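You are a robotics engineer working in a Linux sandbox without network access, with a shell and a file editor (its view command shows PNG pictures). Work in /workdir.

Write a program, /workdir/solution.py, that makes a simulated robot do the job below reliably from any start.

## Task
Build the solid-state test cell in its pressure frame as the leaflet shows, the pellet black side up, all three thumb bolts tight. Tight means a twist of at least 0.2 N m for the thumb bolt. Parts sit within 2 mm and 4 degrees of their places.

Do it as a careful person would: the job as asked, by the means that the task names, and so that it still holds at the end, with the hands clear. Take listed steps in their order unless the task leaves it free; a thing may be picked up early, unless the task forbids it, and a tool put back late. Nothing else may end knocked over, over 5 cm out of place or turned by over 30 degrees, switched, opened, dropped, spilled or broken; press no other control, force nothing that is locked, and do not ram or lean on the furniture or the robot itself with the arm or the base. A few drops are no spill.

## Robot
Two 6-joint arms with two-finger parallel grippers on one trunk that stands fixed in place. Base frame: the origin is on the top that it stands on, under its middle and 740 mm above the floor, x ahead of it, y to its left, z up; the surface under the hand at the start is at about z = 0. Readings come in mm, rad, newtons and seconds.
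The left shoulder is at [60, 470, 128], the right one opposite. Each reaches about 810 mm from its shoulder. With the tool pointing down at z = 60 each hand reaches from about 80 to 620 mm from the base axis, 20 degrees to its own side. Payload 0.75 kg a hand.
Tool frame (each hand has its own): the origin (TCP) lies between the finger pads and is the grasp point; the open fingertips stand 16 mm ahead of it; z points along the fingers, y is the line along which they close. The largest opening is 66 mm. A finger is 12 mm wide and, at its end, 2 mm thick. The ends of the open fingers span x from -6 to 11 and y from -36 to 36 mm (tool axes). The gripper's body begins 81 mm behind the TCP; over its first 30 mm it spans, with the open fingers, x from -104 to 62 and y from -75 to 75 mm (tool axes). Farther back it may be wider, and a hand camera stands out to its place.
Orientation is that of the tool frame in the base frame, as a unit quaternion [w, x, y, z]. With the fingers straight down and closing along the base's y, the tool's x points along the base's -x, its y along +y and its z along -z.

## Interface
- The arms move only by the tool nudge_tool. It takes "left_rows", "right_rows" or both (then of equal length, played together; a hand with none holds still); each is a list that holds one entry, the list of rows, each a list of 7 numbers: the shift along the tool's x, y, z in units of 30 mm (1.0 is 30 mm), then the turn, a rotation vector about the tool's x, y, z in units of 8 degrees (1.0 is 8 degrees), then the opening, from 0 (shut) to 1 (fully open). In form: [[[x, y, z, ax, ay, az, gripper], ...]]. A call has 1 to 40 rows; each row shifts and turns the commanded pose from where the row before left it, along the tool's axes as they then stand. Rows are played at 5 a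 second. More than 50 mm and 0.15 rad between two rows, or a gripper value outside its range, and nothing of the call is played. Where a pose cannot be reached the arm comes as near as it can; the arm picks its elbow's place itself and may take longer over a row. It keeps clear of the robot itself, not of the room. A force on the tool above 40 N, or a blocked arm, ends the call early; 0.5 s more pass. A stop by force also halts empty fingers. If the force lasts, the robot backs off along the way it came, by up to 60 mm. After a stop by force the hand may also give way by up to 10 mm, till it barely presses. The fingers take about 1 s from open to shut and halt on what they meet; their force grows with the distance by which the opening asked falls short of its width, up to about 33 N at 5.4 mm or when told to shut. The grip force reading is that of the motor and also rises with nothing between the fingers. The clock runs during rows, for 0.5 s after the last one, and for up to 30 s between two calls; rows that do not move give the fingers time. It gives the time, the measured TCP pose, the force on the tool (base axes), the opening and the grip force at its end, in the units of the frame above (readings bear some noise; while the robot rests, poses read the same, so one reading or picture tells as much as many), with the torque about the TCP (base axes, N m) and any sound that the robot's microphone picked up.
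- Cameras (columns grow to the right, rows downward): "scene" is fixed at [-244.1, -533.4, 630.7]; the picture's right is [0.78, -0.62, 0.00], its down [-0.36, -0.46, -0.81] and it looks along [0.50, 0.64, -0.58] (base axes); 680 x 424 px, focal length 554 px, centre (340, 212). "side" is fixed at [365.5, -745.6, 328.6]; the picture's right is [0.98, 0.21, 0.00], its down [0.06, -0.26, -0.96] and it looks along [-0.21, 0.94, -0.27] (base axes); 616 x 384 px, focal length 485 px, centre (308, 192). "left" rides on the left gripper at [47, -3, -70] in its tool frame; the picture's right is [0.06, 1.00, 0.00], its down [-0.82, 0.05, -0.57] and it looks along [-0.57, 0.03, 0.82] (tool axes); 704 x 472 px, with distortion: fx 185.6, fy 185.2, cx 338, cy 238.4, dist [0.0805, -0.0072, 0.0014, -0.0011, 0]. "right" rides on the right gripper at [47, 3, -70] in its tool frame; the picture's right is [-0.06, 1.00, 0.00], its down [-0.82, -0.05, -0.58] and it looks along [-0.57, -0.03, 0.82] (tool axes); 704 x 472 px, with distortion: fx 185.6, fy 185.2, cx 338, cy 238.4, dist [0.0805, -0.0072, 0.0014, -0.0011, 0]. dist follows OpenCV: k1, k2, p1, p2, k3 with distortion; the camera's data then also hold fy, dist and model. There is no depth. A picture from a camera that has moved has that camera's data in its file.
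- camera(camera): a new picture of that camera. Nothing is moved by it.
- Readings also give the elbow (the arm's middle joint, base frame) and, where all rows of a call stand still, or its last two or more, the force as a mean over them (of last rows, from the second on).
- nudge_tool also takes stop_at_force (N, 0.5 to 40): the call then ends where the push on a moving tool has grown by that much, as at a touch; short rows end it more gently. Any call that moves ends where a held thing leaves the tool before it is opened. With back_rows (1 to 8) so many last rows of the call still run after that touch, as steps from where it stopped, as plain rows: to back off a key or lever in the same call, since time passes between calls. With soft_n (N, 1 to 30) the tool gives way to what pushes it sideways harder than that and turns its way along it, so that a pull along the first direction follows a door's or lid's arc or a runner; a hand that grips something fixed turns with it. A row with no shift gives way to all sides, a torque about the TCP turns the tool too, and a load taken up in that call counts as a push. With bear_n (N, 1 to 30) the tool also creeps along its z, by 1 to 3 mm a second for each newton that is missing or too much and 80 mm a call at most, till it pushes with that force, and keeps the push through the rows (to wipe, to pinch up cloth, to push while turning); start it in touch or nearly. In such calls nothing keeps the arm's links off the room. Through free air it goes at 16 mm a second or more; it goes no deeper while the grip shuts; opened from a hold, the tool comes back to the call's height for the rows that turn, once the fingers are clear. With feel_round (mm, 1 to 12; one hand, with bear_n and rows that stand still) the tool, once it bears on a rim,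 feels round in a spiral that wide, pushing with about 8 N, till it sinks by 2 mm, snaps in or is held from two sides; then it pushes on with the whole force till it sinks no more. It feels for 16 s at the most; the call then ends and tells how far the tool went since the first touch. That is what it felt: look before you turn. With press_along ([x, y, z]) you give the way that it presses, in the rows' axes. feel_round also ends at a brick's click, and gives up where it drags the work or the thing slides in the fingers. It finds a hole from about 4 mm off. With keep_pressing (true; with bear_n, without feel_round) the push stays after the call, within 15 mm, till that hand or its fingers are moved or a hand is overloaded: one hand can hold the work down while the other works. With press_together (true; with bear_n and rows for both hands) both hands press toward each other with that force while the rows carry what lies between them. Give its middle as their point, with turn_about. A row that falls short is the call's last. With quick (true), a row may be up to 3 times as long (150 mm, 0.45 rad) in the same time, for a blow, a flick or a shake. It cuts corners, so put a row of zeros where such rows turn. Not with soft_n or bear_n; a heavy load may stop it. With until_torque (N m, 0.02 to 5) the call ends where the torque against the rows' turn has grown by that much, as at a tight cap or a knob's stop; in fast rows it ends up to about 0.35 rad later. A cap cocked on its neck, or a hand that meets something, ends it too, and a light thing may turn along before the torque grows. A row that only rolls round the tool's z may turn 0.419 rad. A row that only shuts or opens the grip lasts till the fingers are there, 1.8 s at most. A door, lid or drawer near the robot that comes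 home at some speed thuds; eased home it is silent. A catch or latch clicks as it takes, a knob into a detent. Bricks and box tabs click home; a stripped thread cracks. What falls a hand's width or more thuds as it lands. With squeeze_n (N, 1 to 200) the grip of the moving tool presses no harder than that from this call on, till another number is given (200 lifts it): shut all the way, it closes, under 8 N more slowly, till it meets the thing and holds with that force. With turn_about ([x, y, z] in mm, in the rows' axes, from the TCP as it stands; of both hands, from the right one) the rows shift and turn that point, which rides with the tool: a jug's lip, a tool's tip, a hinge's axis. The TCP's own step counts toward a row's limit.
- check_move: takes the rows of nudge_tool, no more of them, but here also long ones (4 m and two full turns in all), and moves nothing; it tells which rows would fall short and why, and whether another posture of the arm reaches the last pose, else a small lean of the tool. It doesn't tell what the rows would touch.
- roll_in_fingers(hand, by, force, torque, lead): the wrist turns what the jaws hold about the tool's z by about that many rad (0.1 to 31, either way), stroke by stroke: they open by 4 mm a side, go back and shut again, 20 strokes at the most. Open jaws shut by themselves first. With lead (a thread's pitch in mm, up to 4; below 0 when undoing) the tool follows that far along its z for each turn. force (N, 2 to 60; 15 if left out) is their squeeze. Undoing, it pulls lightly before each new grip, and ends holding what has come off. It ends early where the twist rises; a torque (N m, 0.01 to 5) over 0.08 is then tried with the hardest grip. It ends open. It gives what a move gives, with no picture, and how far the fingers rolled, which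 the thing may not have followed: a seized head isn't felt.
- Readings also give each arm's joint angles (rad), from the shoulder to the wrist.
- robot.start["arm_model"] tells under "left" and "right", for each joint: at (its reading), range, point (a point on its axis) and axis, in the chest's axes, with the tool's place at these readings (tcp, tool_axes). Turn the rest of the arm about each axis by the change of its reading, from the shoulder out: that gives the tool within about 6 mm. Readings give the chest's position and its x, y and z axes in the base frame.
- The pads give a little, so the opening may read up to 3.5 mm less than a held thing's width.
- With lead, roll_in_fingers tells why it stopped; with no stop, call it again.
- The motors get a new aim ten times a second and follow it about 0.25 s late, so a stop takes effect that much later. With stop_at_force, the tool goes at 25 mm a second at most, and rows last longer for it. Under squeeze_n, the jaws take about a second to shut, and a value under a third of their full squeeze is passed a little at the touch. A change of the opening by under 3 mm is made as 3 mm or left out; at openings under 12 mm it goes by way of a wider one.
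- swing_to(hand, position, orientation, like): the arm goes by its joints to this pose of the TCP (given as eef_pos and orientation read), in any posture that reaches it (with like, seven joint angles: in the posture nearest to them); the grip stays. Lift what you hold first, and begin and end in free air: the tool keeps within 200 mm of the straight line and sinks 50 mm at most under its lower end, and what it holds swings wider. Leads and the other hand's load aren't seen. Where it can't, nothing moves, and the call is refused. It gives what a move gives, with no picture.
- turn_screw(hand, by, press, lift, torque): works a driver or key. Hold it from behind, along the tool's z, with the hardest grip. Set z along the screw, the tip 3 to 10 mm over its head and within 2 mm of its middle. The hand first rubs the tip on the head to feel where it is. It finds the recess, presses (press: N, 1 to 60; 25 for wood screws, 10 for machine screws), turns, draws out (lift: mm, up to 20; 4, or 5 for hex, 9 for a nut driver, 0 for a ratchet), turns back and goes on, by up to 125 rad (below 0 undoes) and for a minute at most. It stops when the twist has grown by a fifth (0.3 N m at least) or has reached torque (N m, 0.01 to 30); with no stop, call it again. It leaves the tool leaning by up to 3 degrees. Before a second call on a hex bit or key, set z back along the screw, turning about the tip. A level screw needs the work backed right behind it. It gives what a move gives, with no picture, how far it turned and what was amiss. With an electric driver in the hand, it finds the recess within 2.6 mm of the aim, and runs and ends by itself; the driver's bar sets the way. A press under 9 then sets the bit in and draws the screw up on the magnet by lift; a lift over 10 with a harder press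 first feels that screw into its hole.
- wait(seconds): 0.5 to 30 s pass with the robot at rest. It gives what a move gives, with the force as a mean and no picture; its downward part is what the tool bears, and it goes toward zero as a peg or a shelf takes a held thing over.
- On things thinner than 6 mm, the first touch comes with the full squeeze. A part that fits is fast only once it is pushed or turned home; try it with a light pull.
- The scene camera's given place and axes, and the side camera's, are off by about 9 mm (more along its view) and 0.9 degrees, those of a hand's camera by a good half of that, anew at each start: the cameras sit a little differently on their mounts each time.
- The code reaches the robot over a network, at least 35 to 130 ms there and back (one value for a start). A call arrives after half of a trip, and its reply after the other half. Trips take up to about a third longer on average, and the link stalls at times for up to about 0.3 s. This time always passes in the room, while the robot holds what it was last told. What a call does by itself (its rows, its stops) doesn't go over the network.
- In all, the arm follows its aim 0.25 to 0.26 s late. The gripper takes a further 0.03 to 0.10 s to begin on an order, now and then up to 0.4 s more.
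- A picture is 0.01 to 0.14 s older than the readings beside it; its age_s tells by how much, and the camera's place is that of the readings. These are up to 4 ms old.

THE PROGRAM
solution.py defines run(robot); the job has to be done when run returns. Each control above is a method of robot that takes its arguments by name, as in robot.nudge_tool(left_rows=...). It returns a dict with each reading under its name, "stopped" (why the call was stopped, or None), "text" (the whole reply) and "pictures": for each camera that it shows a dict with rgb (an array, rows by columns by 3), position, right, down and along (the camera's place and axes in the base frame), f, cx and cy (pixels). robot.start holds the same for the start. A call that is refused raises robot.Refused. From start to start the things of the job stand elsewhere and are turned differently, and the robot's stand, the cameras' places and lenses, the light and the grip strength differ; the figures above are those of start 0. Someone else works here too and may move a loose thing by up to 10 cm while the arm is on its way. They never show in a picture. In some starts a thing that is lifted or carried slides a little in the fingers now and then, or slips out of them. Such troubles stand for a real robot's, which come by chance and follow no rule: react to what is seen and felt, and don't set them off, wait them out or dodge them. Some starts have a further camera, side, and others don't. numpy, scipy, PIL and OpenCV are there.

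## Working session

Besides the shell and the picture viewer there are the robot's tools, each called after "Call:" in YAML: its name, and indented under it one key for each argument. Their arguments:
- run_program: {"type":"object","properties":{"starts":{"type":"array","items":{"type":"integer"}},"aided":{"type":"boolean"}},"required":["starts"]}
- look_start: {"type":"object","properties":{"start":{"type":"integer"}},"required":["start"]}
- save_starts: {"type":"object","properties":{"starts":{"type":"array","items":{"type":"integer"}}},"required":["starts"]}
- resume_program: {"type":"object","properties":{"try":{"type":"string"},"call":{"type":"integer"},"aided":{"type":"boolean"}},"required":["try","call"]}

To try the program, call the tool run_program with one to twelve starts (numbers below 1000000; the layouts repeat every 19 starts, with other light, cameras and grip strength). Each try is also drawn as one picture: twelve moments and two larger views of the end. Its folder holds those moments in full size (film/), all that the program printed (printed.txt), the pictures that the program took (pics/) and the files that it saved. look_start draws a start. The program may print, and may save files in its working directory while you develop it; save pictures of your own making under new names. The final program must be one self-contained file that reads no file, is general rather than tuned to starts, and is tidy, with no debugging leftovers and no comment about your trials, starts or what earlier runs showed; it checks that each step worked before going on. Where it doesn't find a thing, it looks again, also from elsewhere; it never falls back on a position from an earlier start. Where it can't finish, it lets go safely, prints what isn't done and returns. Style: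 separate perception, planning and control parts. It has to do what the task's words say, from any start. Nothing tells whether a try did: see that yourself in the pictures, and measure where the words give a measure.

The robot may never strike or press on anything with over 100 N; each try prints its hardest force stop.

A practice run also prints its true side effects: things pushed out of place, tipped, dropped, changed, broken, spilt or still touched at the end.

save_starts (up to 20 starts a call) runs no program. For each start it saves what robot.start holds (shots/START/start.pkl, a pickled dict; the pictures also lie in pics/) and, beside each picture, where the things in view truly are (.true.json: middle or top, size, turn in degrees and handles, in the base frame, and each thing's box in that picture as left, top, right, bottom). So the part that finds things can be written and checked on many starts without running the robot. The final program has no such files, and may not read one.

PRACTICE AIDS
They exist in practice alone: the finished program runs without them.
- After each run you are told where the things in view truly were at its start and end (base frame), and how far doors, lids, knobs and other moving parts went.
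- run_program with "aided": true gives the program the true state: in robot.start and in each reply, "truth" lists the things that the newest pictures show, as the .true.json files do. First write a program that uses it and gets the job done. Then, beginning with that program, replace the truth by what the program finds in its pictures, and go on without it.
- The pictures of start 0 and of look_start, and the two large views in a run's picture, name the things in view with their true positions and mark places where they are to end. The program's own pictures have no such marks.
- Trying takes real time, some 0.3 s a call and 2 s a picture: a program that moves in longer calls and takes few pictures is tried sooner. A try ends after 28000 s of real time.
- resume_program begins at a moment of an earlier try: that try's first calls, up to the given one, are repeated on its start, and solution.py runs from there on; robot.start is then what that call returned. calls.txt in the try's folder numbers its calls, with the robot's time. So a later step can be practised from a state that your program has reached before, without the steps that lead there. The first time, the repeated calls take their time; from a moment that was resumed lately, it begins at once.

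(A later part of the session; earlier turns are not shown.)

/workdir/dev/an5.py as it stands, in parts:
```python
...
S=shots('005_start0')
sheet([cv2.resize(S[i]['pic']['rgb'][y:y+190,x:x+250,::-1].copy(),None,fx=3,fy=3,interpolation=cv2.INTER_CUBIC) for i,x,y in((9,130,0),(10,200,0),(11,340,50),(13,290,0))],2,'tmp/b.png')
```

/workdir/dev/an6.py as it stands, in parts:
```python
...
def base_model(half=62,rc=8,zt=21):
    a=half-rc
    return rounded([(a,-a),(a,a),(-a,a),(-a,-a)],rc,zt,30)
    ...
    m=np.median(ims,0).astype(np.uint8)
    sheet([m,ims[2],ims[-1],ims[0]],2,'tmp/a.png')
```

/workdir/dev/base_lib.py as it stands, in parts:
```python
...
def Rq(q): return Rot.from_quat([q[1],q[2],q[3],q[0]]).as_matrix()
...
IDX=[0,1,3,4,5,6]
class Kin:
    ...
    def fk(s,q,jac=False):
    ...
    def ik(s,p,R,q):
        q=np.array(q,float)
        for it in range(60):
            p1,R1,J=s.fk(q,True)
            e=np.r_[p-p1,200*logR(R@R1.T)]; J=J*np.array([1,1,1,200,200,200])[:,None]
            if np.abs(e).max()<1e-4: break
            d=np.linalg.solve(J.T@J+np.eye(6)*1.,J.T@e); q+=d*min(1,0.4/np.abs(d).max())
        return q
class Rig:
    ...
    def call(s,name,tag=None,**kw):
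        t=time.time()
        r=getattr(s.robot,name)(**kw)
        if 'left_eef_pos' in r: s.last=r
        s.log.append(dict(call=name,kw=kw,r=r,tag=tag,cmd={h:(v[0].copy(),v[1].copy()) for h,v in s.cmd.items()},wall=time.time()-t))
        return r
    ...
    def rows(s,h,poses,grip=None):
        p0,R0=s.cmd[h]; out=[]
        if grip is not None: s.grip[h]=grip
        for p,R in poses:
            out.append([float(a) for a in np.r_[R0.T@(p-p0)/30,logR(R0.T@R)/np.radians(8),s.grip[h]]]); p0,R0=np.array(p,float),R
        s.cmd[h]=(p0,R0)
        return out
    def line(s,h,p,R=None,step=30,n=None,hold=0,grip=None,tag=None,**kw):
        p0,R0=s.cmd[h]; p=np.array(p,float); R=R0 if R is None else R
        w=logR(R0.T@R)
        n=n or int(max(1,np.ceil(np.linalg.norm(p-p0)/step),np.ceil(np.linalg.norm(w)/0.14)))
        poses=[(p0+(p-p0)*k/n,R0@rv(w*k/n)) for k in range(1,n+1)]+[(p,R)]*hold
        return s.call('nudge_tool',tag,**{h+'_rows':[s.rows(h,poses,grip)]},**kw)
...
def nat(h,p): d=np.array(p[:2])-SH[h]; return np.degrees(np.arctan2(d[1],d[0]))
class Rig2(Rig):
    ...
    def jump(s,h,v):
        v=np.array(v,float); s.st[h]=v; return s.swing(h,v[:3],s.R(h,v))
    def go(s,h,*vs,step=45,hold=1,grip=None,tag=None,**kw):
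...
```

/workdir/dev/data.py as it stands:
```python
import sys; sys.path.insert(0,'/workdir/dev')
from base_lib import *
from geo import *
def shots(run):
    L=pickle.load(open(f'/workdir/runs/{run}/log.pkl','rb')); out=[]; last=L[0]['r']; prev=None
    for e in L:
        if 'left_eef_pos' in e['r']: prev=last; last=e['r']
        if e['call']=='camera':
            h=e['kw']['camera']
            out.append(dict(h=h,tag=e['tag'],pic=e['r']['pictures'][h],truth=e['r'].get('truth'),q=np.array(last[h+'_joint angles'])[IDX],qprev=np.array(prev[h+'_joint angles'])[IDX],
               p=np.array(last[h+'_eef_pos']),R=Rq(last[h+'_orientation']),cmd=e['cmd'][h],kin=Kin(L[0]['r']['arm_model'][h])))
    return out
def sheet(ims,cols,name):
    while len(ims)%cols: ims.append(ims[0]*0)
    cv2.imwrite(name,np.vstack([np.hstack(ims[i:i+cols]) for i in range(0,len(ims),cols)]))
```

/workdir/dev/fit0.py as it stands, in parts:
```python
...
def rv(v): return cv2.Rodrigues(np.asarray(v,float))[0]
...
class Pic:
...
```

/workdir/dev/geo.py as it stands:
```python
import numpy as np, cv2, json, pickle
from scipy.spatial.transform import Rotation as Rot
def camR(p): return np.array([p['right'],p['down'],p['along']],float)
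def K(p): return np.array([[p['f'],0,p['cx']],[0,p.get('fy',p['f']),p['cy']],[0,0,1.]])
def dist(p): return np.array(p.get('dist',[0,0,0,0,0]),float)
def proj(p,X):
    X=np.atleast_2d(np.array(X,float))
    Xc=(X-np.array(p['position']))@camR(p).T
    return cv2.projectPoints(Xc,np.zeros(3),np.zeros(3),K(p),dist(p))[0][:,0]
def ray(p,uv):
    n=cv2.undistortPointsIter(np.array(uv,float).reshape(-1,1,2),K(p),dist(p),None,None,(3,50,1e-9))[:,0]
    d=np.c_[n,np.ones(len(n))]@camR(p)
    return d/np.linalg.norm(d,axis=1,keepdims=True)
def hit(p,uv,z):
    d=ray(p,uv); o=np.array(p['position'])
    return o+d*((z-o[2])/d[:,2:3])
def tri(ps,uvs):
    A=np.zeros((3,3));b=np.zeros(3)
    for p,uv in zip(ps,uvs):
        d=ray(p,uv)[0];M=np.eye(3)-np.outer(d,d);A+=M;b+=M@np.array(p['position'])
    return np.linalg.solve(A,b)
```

```bash
cd /workdir; cat > dev/an8.py <<'E'
from an6 import *
from scipy.optimize import least_squares
import sys
np.set_printoptions(linewidth=220,suppress=True,precision=2)
D=pickle.load(open('tmp/basefits.pkl','rb'))
X0,T0=base_model()
def frames(k,q):
    R=np.eye(3);t=np.zeros(3);A=[];P=[]
    for i in range(6):
        A.append(R@k.ax[i]);P.append(R@k.pt[i]+t)
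        Ri=rv(k.ax[i]*(q[i]-k.at[i])); t=t+R@(k.pt[i]-Ri@k.pt[i]); R=R@Ri
    return np.array(A),np.array(P),R@k.p+t,R@k.R
def torque(k,q):
    A,P,p,R=frames(k,q); g=np.array([0,0,-9.81e-3])
    M=[(1,.8,P[1]*.3+P[2]*.7),(2,.32,P[2]*.6+P[3]*.4),(3,.41,P[3]*.3+P[4]*.7),(4,.12,P[4]*.6+P[5]*.4),(5,.65,p-R[:,2]*105+R[:,0]*10)]
    return np.array([sum(m*A[j]@np.cross(c-P[j],g) for l,m,c in M if l>=j) for j in range(6)])
class Cam:
    def __init__(s,p): s.f=np.array([p['f'],p.get('fy',p['f'])]); s.c=np.array([p['cx'],p['cy']]); s.d=np.array(p['dist'])
    px=Pic.px
names=dict(dq=(6,.03),mr=(3,.015),mp=(3,5),fl=(3,.01),base=(3,None),bl=(6,.004),pp=(2,2),foc=(1,.01),root=(3,3),rt=(2,.01),gain=(6,.01))
def solve(S,use,verbose=True):
    idx={};n=0;pr=[]
    for k in use: idx[k]=slice(n,n+names[k][0]); n+=names[k][0]; pr+=[names[k][1]]*names[k][0] if k!='base' else [.3,.3,.005]
    pr=np.array(pr); get=lambda x,k:x[idx[k]] if k in idx else np.zeros(names[k][0])
    for s in S:
        s['tau']=torque(s['kin'],s['q']); s['cam']=Cam(s['pic']); p,R=s['kin'].fk(s['q'])
        s['mR']=s['R0']@s['R']; s['mp']=s['R'].T@(s['pic']['position']-s['p'])
        s['g']=(s['info']['w']>.5)&(np.abs(s['info']['r'])<.5)
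        s['dir']=np.tanh((s['q']-s['qprev'])/.01)
    def pose(x,s):
        q=s['q']+get(x,'dq')+get(x,'bl')*s['dir']+get(x,'gain')*(s['q']-[0,0,1.5,0,1.5,0]); q[[1,2,4]]+=get(x,'fl')*s['tau'][[1,2,4]]*[.3,.4,2]
        p,R=s['kin'].fk(q); Rr=rv(np.r_[get(x,'rt'),0]); o=s['kin'].pt[0]
        p=Rr@(p-o)+o+get(x,'root'); R=Rr@R
        return p+R@(s['mp']+get(x,'mp')),s['mR']@rv(get(x,'mr')).T@R.T
    def res(x,per=False):
        b=get(x,'base'); out=[]
        for s in S:
            c,Rc=pose(x,s); X=X0[s['g']]@(rv([0,0,b[2]])@s['Rb']).T+s['pb']+np.r_[b[:2],0]
            Xc=(X-c)@Rc.T; Xc[:,:2]*=1+get(x,'foc')
            r=((s['cam'].px(Xc)+get(x,'pp')-s['info']['e'][s['g']])*s['info']['n'][s['g']]).sum(1)*np.linalg.norm(Xc,axis=1)/185
            out.append(r if per else r/np.sqrt(len(r))/0.1)
        return out if per else np.r_[np.concatenate(out),x/pr]
    x=least_squares(res,np.zeros(n),x_scale=pr,max_nfev=12).x
    rms=np.array([np.sqrt((r**2).mean()) for r in res(x,True)])
    if verbose:
        print('   ',' '.join(f"{k}{get(x,k)*(1 if k in('mp','base','pp','root') else 57.3)}" for k in use))
    return rms,x,pose
if __name__=='__main__':
  for st in D:
    for h in('left','right'):
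        S=[s for s in D[st] if s['h']==h and s['info']['inl']>95]
        if len(S)<8: continue
        print(st,h,len(S))
        for use in (['dq','mr','mp','base'],['dq','mr','mp','base','fl'],['dq','mr','mp','base','fl','bl'],['dq','mr','mp','base','fl','pp','foc'],['dq','mr','mp','base','fl','root','rt'],['dq','mr','mp','base','fl','gain']):
            rms,x,_=solve(S,use,use[-1]=='fl'); print('  ',use[-1],np.median(rms).round(2),rms.max().round(2),end=';')
        print()
E
time python3 dev/an8.py
```

```text
0 left 14
   base 0.42 0.7;    dq[-0.56 -0.24  0.82  1.57 -0.06  1.74] mr[-0.44 -0.54 -1.08] mp[ 5.24  1.31 -0.76] base[ 0.02  0.08 -0.01] fl[ 0.05 -0.47  0.1 ]
   fl 0.36 0.68;   bl 0.32 0.65;   foc 0.34 0.68;   rt 0.36 0.69;   gain 0.33 0.53;
5 left 8
   base 0.5 0.64;    dq[ 0.6   0.62 -0.2  -1.46 -0.08 -0.71] mr[ 0.22 -0.74  0.21] mp[ 6.29 -6.34 -1.13] base[-0.05  0.27 -0.01] fl[-0.13 -0.37  0.27]
   fl 0.46 0.57;   bl 0.34 0.35;   foc 0.46 0.56;   rt 0.43 0.54;   gain 0.39 0.46;
5 right 15
   base 0.78 1.53;    dq[ 0.97  0.03  1.68 -0.78 -2.68 -0.03] mr[ 0.03  0.56 -0.09] mp[1.62 0.16 0.84] base[1.18 2.26 0.01] fl[ 0.13 -0.99  0.07]
   fl 0.64 1.24;   bl 0.56 1.12;   foc 0.45 1.1;   rt 0.43 1.14;   gain 0.62 1.19;
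7 left 12
   base 0.33 0.57;    dq[ 0.5  -0.12  1.06 -0.55 -0.07  3.35] mr[ 0.37  0.48 -0.52] mp[-0.21 -1.4  -0.75] base[ 0.29 -0.48 -0.01] fl[ 0.04 -0.75 -0.01]
   fl 0.32 0.48;   bl 0.33 0.41;   foc 0.32 0.48;   rt 0.23 0.32;   gain 0.31 0.46;
7 right 10
   base 0.34 0.5;    dq[ 0.97  0.68 -1.31 -2.19 -0.13  1.25] mr[0.68 0.4  0.02] mp[ 3.7   6.35 -5.1 ] base[-0.28 -0.81  0.01] fl[-0.08  0.46  0.14]
   fl 0.29 0.35;   bl 0.25 0.35;   foc 0.3 0.36;   rt 0.28 0.35;   gain 0.3 0.35;
10 left 10
   base 0.47 0.78;    dq[ 0.01  0.43 -0.05 -1.82  1.24  1.36] mr[ 0.5   0.07 -0.69] mp[ 0.11 -2.38 -6.09] base[-0.74  1.19  0.01] fl[-0.12  0.13 -0.08]
   fl 0.44 0.76;   bl 0.31 0.52;   foc 0.45 0.76;   rt 0.41 0.66;   gain 0.39 0.72;
10 right 11
   base 0.5 0.69;    dq[ 2.2   0.64  1.08 -5.39 -0.11 -1.74] mr[-0.38 -0.12 -0.36] mp[1.28 4.62 6.32] base[-0.92 -1.63  0.01] fl[-0.18 -1.12  0.27]
   fl 0.51 0.63;   bl 0.44 0.68;   foc 0.49 0.66;   rt 0.39 0.62;   gain 0.43 0.61;
14 left 16
   base 0.49 0.71;    dq[ 1.67  0.24 -0.44 -3.75 -1.02  1.62] mr[ 0.16  0.56 -0.47] mp[-3.12  6.31 -1.93] base[ 0.6  -1.01 -0.01] fl[-0.09  0.22 -0.14]
   fl 0.46 0.66;   bl 0.38 0.58;   foc 0.45 0.63;   rt 0.43 0.6;   gain 0.42 0.59;
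14 right 13
   base 0.56 0.89;    dq[-0.18  0.65 -1.64 -0.21  1.39  0.44] mr[0.38 0.25 0.21] mp[ 4.67 -4.46 -4.6 ] base[-0.79 -1.47 -0.01] fl[-0.12  0.65  0.24]
   fl 0.46 0.74;   bl 0.41 0.62;   foc 0.41 0.66;   rt 0.41 0.59;   gain 0.38 0.6;
16 left 11
   base 0.47 0.73;    dq[ 1.11 -1.04  0.53 -0.32 -2.53 -3.31] mr[-0.06 -0.23  0.53] mp[-5.16 -2.43  8.98] base[ 0.45 -0.61 -0.01] fl[0.16 0.44 0.08]
   fl 0.43 0.66;   bl 0.28 0.57;   foc 0.45 0.63;   rt 0.43 0.65;   gain 0.4 0.63;
real	0m26.778s
user	0m50.004s
sys	0m0.134s
```

```bash
cd /workdir; cat > dev/e6.py <<'E'
@guarded
def run(robot,g):
    h='right'
    g.jump('left',[250,420,280,0,0])
    c=robot.start['pictures']['side']; o=np.array(c['position']); a=np.array(c['along'])
    p=o+a*330+[0,0,-60]
    yaw=np.degrees(np.arctan2(a[1],a[0]))-90
    g.jump(h,np.r_[p,yaw-nat(h,p),0]); g.call('camera','side0',camera='side')
    g.go(h,np.r_[p,yaw-nat(h,p)-90,0]); g.call('camera','side90',camera='side')
    for op in (1,.75,.5,.25,0):
        g.go(h,g.st[h],grip=op,hold=5); g.call('camera','op',camera=h); print(op,g.last['right_opening'],g.last['right_finger_force'])
    g.call('camera','side90c',camera='side')
    g.go(h,np.r_[p,yaw-nat(h,p),0]); g.call('camera','side0c',camera='side')
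    h='left'
    for op in (1,.75,.5,.25,0):
        g.go(h,g.st[h],grip=op,hold=5); g.call('camera','op',camera=h); print(op,g.last['left_opening'],g.last['left_finger_force'])
E
cat dev/base_lib.py dev/e6.py > solution.py
```

```text
(no output)
```

Call:
run_program:
  starts: [0]

```text
start 0: the program ran to its end; ended at 30 s after 28 calls; force stops 0; side effects: none; picture: runs/012_start0/film.png
truly, at the start (base frame, mm): pressure frame base middle [244.0, 105.0, 11.0], turned 1.0 degrees; white insulator cup middle [195.0, 322.0, 7.0], turned -180.0 degrees; steel piston middle [198.0, 261.0, 19.0], turned 146.0 degrees; seal ring middle [324.0, 256.0, 24.0], turned -91.0 degrees; cell body middle [-5.0, 295.0, 19.0], turned 170.0 degrees; steel jacket middle [136.0, -28.0, 12.0], turned 67.0 degrees; cell pellet middle [325.0, 300.0, 25.0], turned -91.0 degrees; seal ring middle [323.0, 210.0, 24.0], turned -91.0 degrees; brass piston middle [318.0, 545.0, 12.0], turned -144.0 degrees; black insulator cap middle [391.0, -222.0, 7.0], turned -67.0 degrees; pressure plate middle [111.0, -152.0, 14.0], turned -51.0 degrees; spacer sleeve middle [252.0, -25.0, 54.0], turned -87.0 degrees; spacer sleeve middle [255.0, -77.0, 54.0], turned -87.0 degrees; spacer sleeve middle [258.0, -129.0, 54.0], turned -87.0 degrees; thumb bolt middle [299.0, -23.0, 63.0], turned -87.0 degrees; thumb bolt middle [304.0, -76.0, 63.0], turned -87.0 degrees
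truly, at the end (base frame, mm): pressure frame base middle [244.0, 105.0, 11.0], turned 1.0 degrees; white insulator cup middle [195.0, 322.0, 7.0], turned -180.0 degrees; steel piston middle [198.0, 261.0, 19.0], turned 146.0 degrees; seal ring middle [324.0, 256.0, 24.0], turned -91.0 degrees; cell body middle [-5.0, 295.0, 19.0], turned 170.0 degrees; steel jacket middle [136.0, -28.0, 12.0], turned 67.0 degrees; cell pellet middle [325.0, 300.0, 25.0], turned -91.0 degrees; seal ring middle [323.0, 210.0, 24.0], turned -91.0 degrees; brass piston middle [318.0, 545.0, 12.0], turned -144.0 degrees; black insulator cap middle [391.0, -222.0, 7.0], turned -67.0 degrees; pressure plate middle [111.0, -152.0, 14.0], turned -51.0 degrees; spacer sleeve middle [252.0, -25.0, 54.0], turned -87.0 degrees; spacer sleeve middle [255.0, -77.0, 54.0], turned -87.0 degrees; spacer sleeve middle [258.0, -129.0, 54.0], turned -87.0 degrees; thumb bolt middle [299.0, -23.0, 63.0], turned -87.0 degrees; thumb bolt middle [304.0, -76.0, 63.0], turned -87.0 degrees
1 66.1 0.1
0.75 50.0 0.1
0.5 32.9 0.1
0.25 16.0 0.0
0 0.0 26.3
1 66.1 0.0
0.75 50.0 0.0
0.5 32.9 0.0
0.25 16.9 0.1
0 0.0 25.6
```

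```bash
cd /workdir; cat > dev/an9.py <<'E'
from data import *
L=pickle.load(open('runs/012_start0/log.pkl','rb')); ims=[];im2=[]
for e in L:
    if 'left_eef_pos' in e['r']: last=e['r']
    if e['call']!='camera': continue
    h=e['kw']['camera']; pic=e['r']['pictures'][h]
    if h=='side':
        p=np.array(last['right_eef_pos']);R=Rq(last['right_orientation'])
        g=np.stack(np.meshgrid(np.arange(-130,110,.5),np.arange(-190,40,.5)),-1)
        ax=0 if '90' not in e['tag'] else 1
        X=p+g[...,:1]*R[:,ax]+g[...,1:]*R[:,2]
        uv=proj(pic,X.reshape(-1,3)).reshape(g.shape).astype(np.float32)
        im=cv2.remap((255*(pic['rgb'][:,:,::-1]/255.)**.6).astype(np.uint8),uv,None,cv2.INTER_CUBIC)
        for v in range(-120,110,20): cv2.line(im,(2*(v+130),0),(2*(v+130),10),(0,0,255)); cv2.putText(im,str(v),(2*(v+130)-10,22),0,.35,(0,0,255))
        for v in range(-180,40,20): cv2.line(im,(0,2*(v+190)),(10,2*(v+190)),(0,0,255)); cv2.putText(im,str(v),(12,2*(v+190)+3),0,.35,(0,0,255))
        cv2.drawMarker(im,(260,380),(0,0,255)); ims.append(im)
    else: im2.append(cv2.resize(pic['rgb'][170:330,230:450,::-1],None,fx=2.5,fy=2.5,interpolation=cv2.INTER_CUBIC))
sheet(ims,2,'tmp/a.png'); sheet([im2[i] for i in(0,2,4,5,7,9)],3,'tmp/b.png')
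E
python3 dev/an9.py
```

```text
(no output)
```

View /workdir/tmp/a.png

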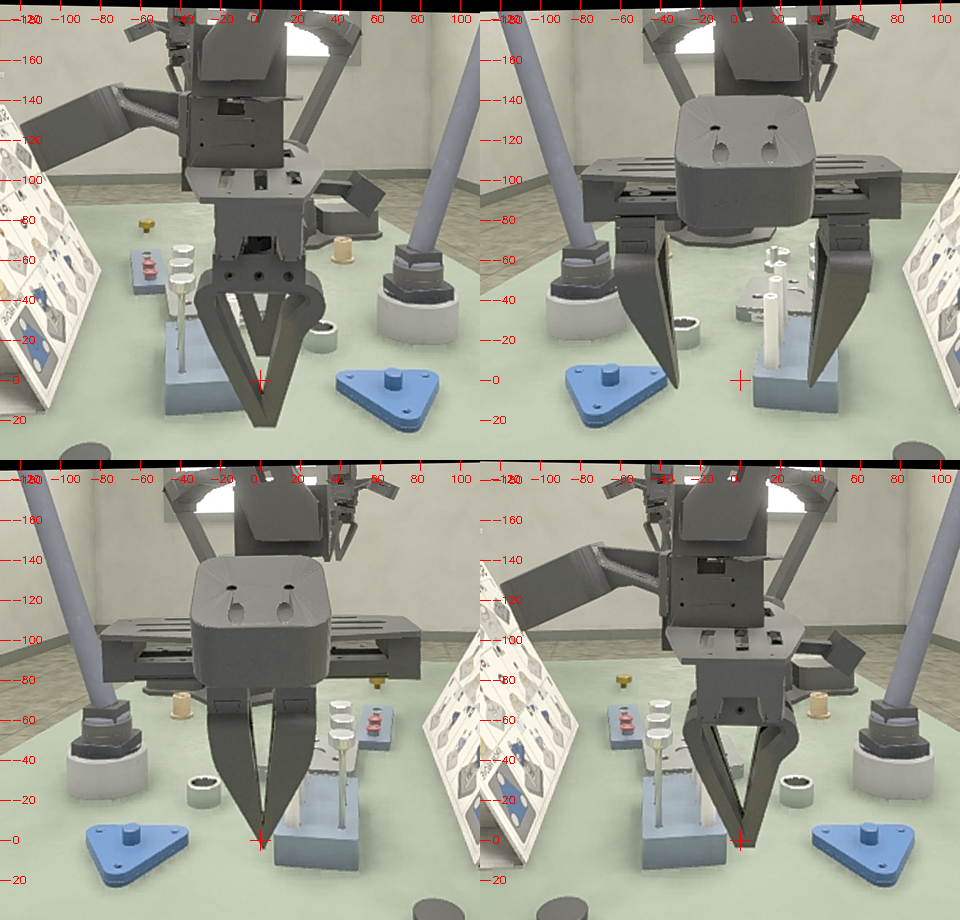

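View /workdir/tmp/b.png

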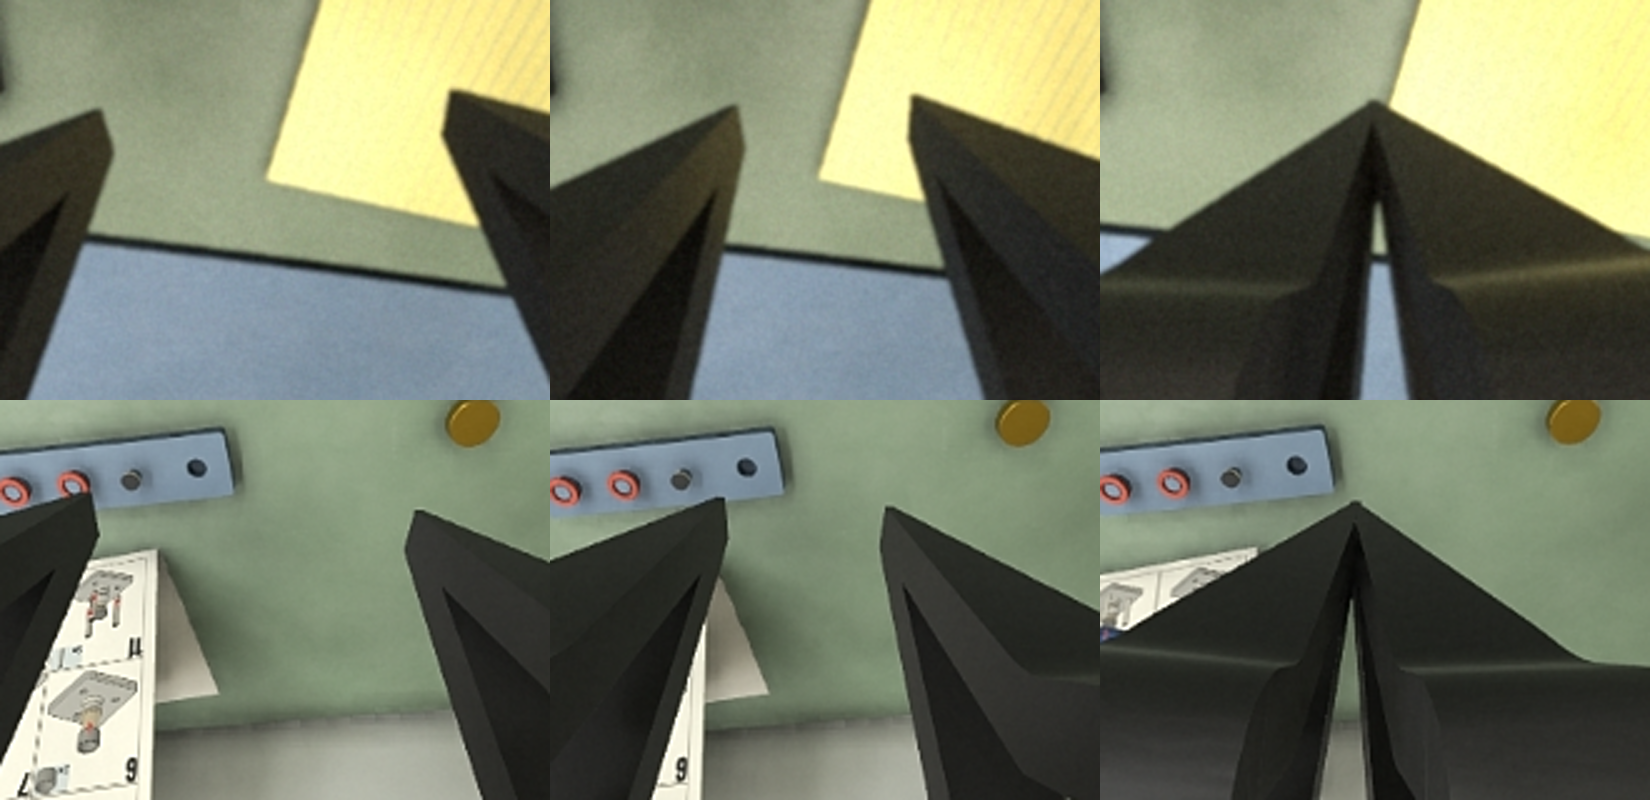

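```bash
cd /workdir; cat > dev/an10.py <<'E'
from data import *
import sys
names=sys.argv[2].split(','); ims=[]
SS={st:shots(f'011_start{st}') for st in map(int,sys.argv[1].split(','))}
for n in names:
    row=[]
    for st,S in SS.items():
        for s in S:
            if s['tag'].startswith(n):
                ts=[t for t in s['truth'] if t['name']==s['tag']]
                if not ts: continue
                t=ts[0]; c=np.array(t['centre'],float)
                if n in('spacer','thumb'): c[2]=t['foot_top_z'][1]-10
                uv=proj(s['pic'],c)[0]; d=np.linalg.norm(c-s['pic']['position']); half=int(min(max(t['size'][:2])*.6+14,70)*185/d)
                if uv[1]>225 or uv[1]<25: continue
                im=cv2.getRectSubPix(np.ascontiguousarray(s['pic']['rgb'][:,:,::-1]),(2*half,2*half),tuple(map(float,uv)))
                row.append(cv2.resize(im,(300,300),interpolation=cv2.INTER_CUBIC))
    row=row[::max(1,len(row)//5)][:5]
    while len(row)<5: row.append(np.zeros((300,300,3),np.uint8))
    ims+=row
sheet(ims,5,sys.argv[3])
E
python3 dev/an10.py 0,7,14 "white,steel pis,cell body,steel jac" tmp/a.png; python3 dev/an10.py 0,7,14 "brass,cell pel,pressure pl,black,spacer" tmp/b.png; ls runs/003_start0/pics
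```

```text
000_left.json
000_left.png
000_right.json
000_right.png
000_scene.json
000_scene.png
000_side.json
000_side.png
003_left.json
003_left.png
005_left.json
005_left.png
008_left.json
008_left.png
010_left.json
010_left.png
012_left.json
012_left.png
014_left.json
014_left.png
016_left.json
016_left.png
019_left.json
019_left.png
021_left.json
021_left.png
025_right.json
025_right.png
028_right.json
028_right.png
030_right.json
030_right.png
032_right.json
032_right.png
034_right.json
034_right.png
```

View /workdir/tmp/a.png

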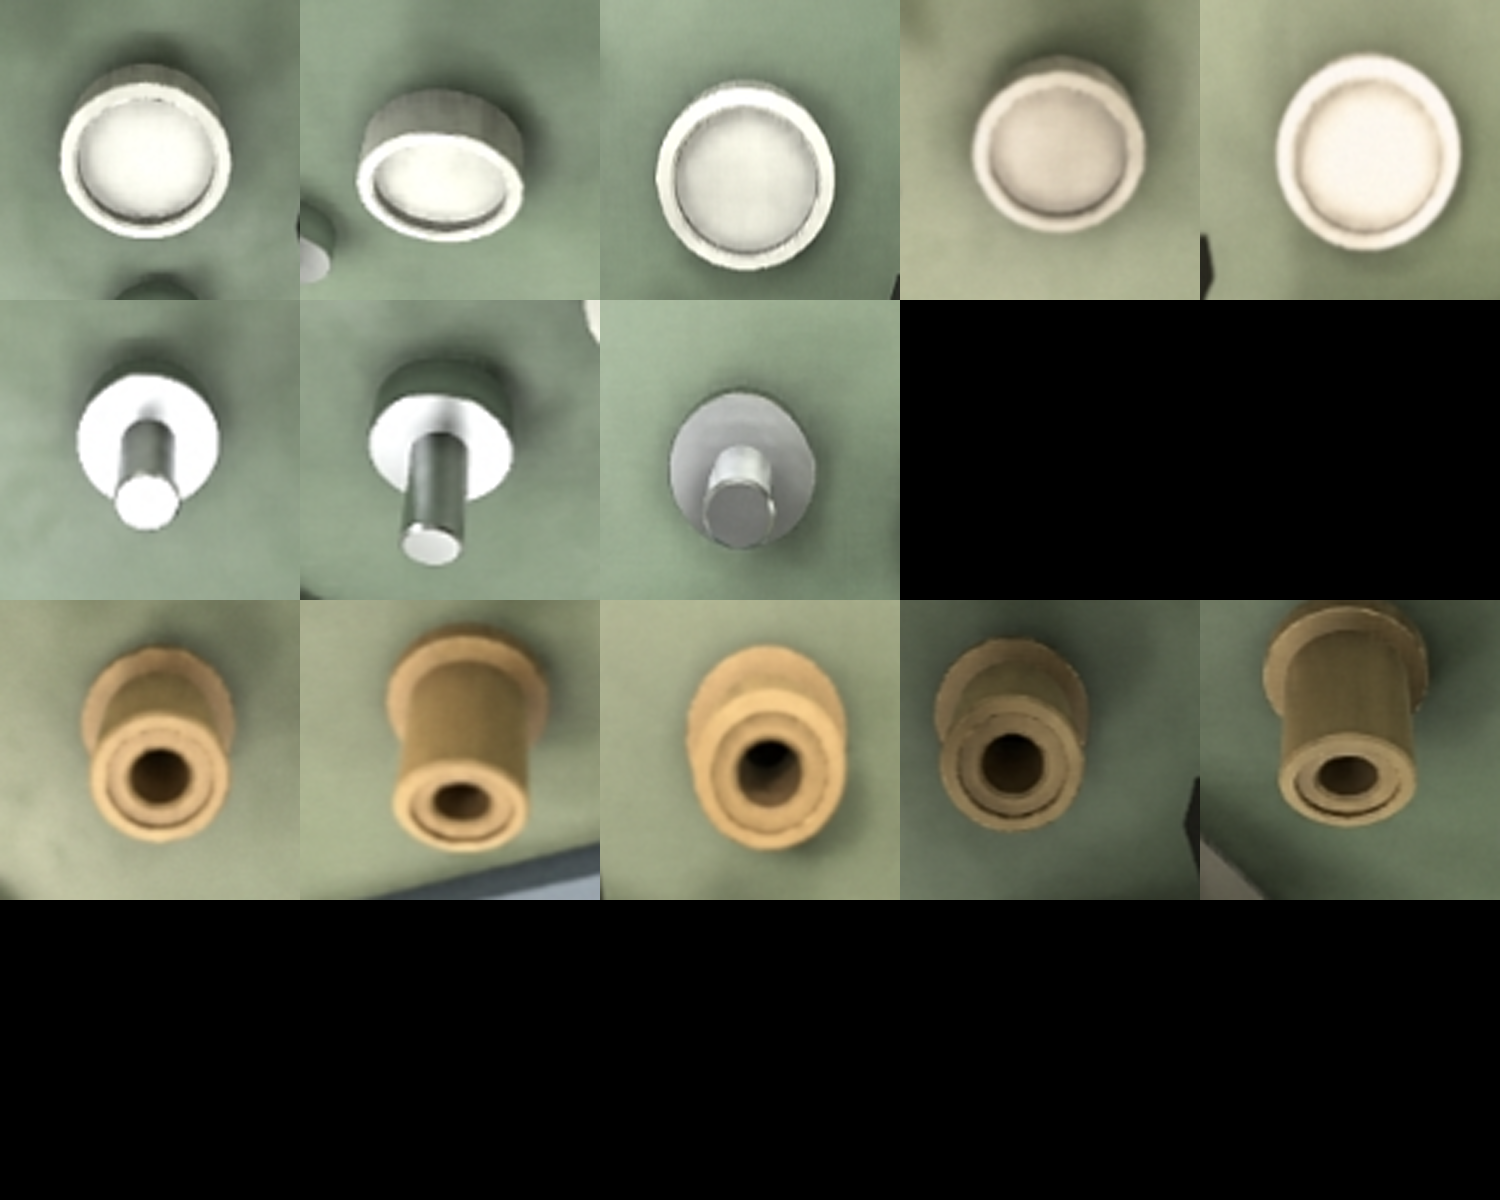

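View /workdir/tmp/b.png

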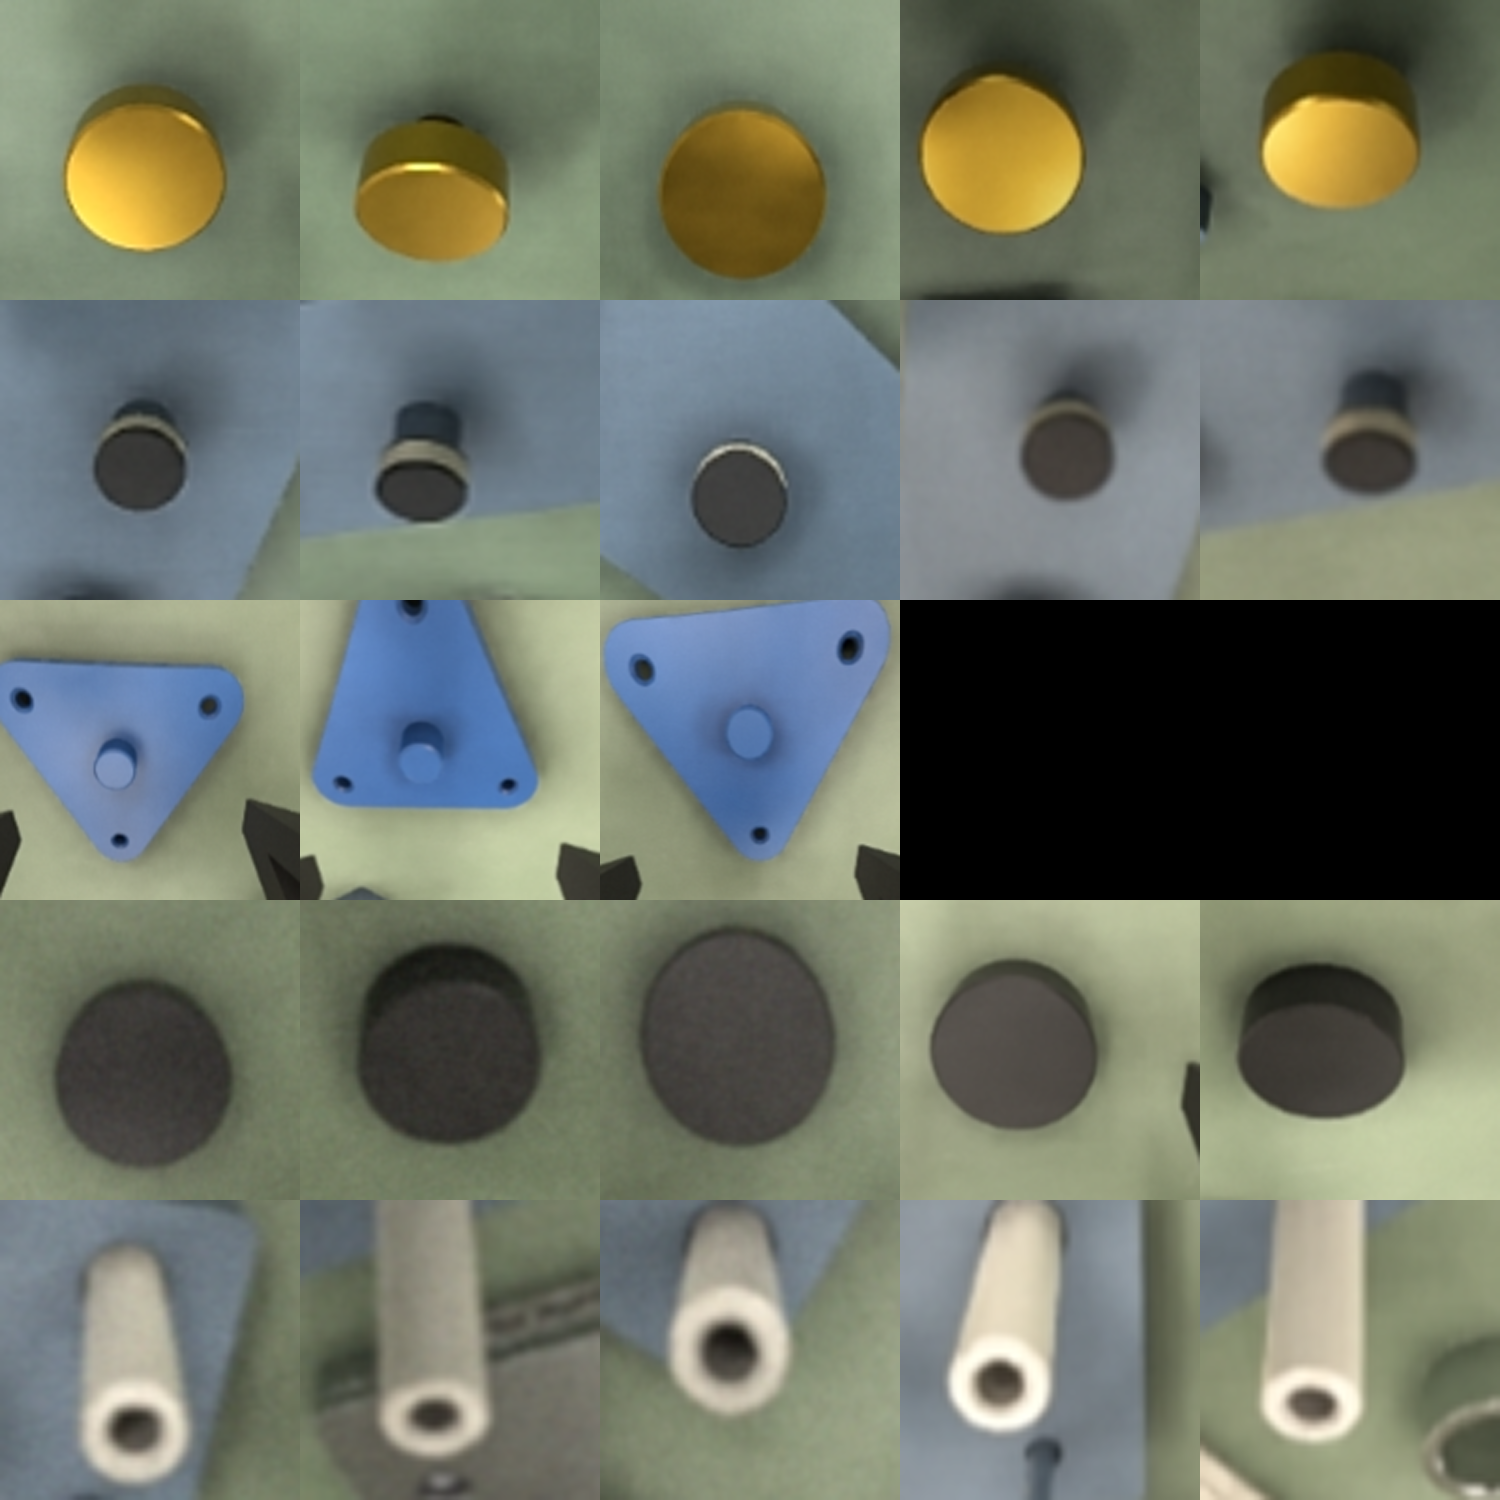

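```bash
cd /workdir; cat > dev/an11.py <<'E'
from an8 import *
TICK=2*np.pi/4096
def samples(run):
    L=pickle.load(open(f'/workdir/runs/{run}/log.pkl','rb')); K={h:Kin(L[0]['r']['arm_model'][h]) for h in('left','right')}; out={h:[] for h in K}
    for e in L:
        if e['call']!='nudge_tool' or 'out of reach' in e['r']['text'] or e['r']['stopped']: continue
        h='left' if 'left_rows' in e['kw'] else 'right'; rows=np.array(e['kw'][h+'_rows'][0]); q=np.array(e['r'][h+'_joint angles'])[IDX]
        p,R=e['cmd'][h]; qc=K[h].ik(p,R,q); qs=[qc]
        for r in rows[::-1][:3]:
            R=R@rv(r[3:6]*np.radians(8)).T; p=p-R@r[:3]*30; qs.append(K[h].ik(p,R,qs[-1]))
        if len(qs)<4: continue
        v=(qs[1]-qs[2])/TICK; v2=(qs[2]-qs[3])/TICK
        out[h].append((q,(qc-q)/TICK,v,v2,torque(K[h],q)))
    return out
A={}
for st in (0,5,7,10,14,16):
    for h,S in samples(f'011_start{st}').items(): A[st,h]=[np.array(a) for a in zip(*S)]
for j in range(6):
    print('joint',j)
    for k,(q,e,v,v2,tau) in A.items():
        m=(np.abs(v[:,j])>8)&(v[:,j]*v2[:,j]>0); d=np.sign(v[m,j]); t=tau[m,j]
        X=np.c_[d,t,d*np.abs(t)] if j in(1,2) else np.c_[d,t] if j else np.c_[d]
        if j==5: X=np.c_[d]
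        if m.sum()<5: continue
        c=np.linalg.lstsq(X,e[m,j],rcond=None)[0]; print('  ',k[0],k[1][0],c,'sd',np.std(X@c-e[m,j]).round(1),end=';' if k[1]=='left' else '\n')
E
python3 dev/an11.py
```

```text
joint 0
   0 l [4.46] sd 1.9;   0 r [2.99] sd 1.8
   5 l [2.77] sd 1.5;   5 r [3.42] sd 3.8
   7 l [3.34] sd 2.0;   7 r [2.79] sd 1.7
   10 l [3.48] sd 1.5;   10 r [4.26] sd 2.9
   14 l [2.17] sd 2.1;   14 r [3.09] sd 2.6
   16 l [3.61] sd 2.1;   16 r [2.99] sd 2.0
joint 1
   0 l [ 3.88 -2.2   0.64] sd 1.5;   0 r [ 0.18 -2.12  1.35] sd 0.9
   5 l [ 2.47 -2.18  0.76] sd 2.0;   5 r [ 2.59 -1.88  0.7 ] sd 1.9
   7 l [ 0.74 -1.99  1.24] sd 2.2;   7 r [ 0.79 -1.97  1.15] sd 2.9
   10 l [ 0.72 -1.99  1.05] sd 2.2;   10 r [ 2.07 -1.64  0.74] sd 1.9
   14 l [ 3.83 -2.02  0.75] sd 1.8;   14 r [ 0.9  -1.96  1.18] sd 2.2
   16 l [ 4.29 -2.19  0.39] sd 2.6;   16 r [ 2.23 -1.81  0.73] sd 2.5
joint 2
   0 l [ 7.12 -1.53 -0.6 ] sd 2.3;   0 r [-7.07 -1.52  3.75] sd 1.5
   5 l [10.38 -1.21 -1.97] sd 3.3;   5 r [-5.42 -1.71  3.19] sd 1.3
   7 l [-5.74 -1.87  3.78] sd 2.5;   7 r [ 7.9  -1.34 -0.73] sd 3.5
   10 l [12.3  -1.47 -2.46] sd 4.2;   10 r [ 6.58 -2.3  -0.35] sd 2.9
   14 l [-0.69 -1.48  2.03] sd 2.0;   14 r [ 2.38 -1.36  1.17] sd 4.2
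   16 l [-0.7  -1.14  1.29] sd 3.8;   16 r [-40.26  -2.11  13.54] sd 3.8
joint 3
   0 l [  0.79 -19.78] sd 2.4;   0 r [ 13.84 230.11] sd 0.7
   5 l [ 14.02 275.19] sd 2.8;   5 r [ 3.47 32.52] sd 4.1
   7 l [ -0.49 -39.08] sd 2.1;   7 r [ 20.41 379.03] sd 2.6
   10 l [ 4.46 19.  ] sd 1.1;   10 r [  -9.57 -231.53] sd 1.4
   14 l [ 1.24 -7.67] sd 1.8;   14 r [ 1.97 -9.  ] sd 1.6
   16 l [  1.09 -12.83] sd 0.9;   16 r [ 19.59 362.82] sd 2.0
joint 4
   0 l [1.84 2.29] sd 1.9;   0 r [  1.54 -10.81] sd 1.2
   5 l [ 1.8  14.24] sd 3.3;   5 r [  0.28 -12.12] sd 2.0
   7 l [ 1.26 -4.11] sd 2.9;   7 r [1.91 7.7 ] sd 2.8
   10 l [2.09 9.16] sd 2.6;   10 r [ -0.97 -18.98] sd 2.2
   14 l [ 0.67 -5.58] sd 2.5;   14 r [3.11 3.24] sd 3.3
   16 l [ 1.77 10.36] sd 3.8;   16 r [  0.32 -18.33] sd 2.8
joint 5
   0 l [4.15] sd 2.9;   0 r [3.06] sd 2.9
   5 l [3.53] sd 3.2;   5 r [3.34] sd 6.1
   7 l [3.65] sd 3.0;   7 r [5.22] sd 3.4
   10 l [3.28] sd 2.3;   10 r [5.79] sd 3.7
   14 l [2.56] sd 2.3;   14 r [4.38] sd 2.1
   16 l [4.6] sd 2.9;   16 r [5.5] sd 2.9
```

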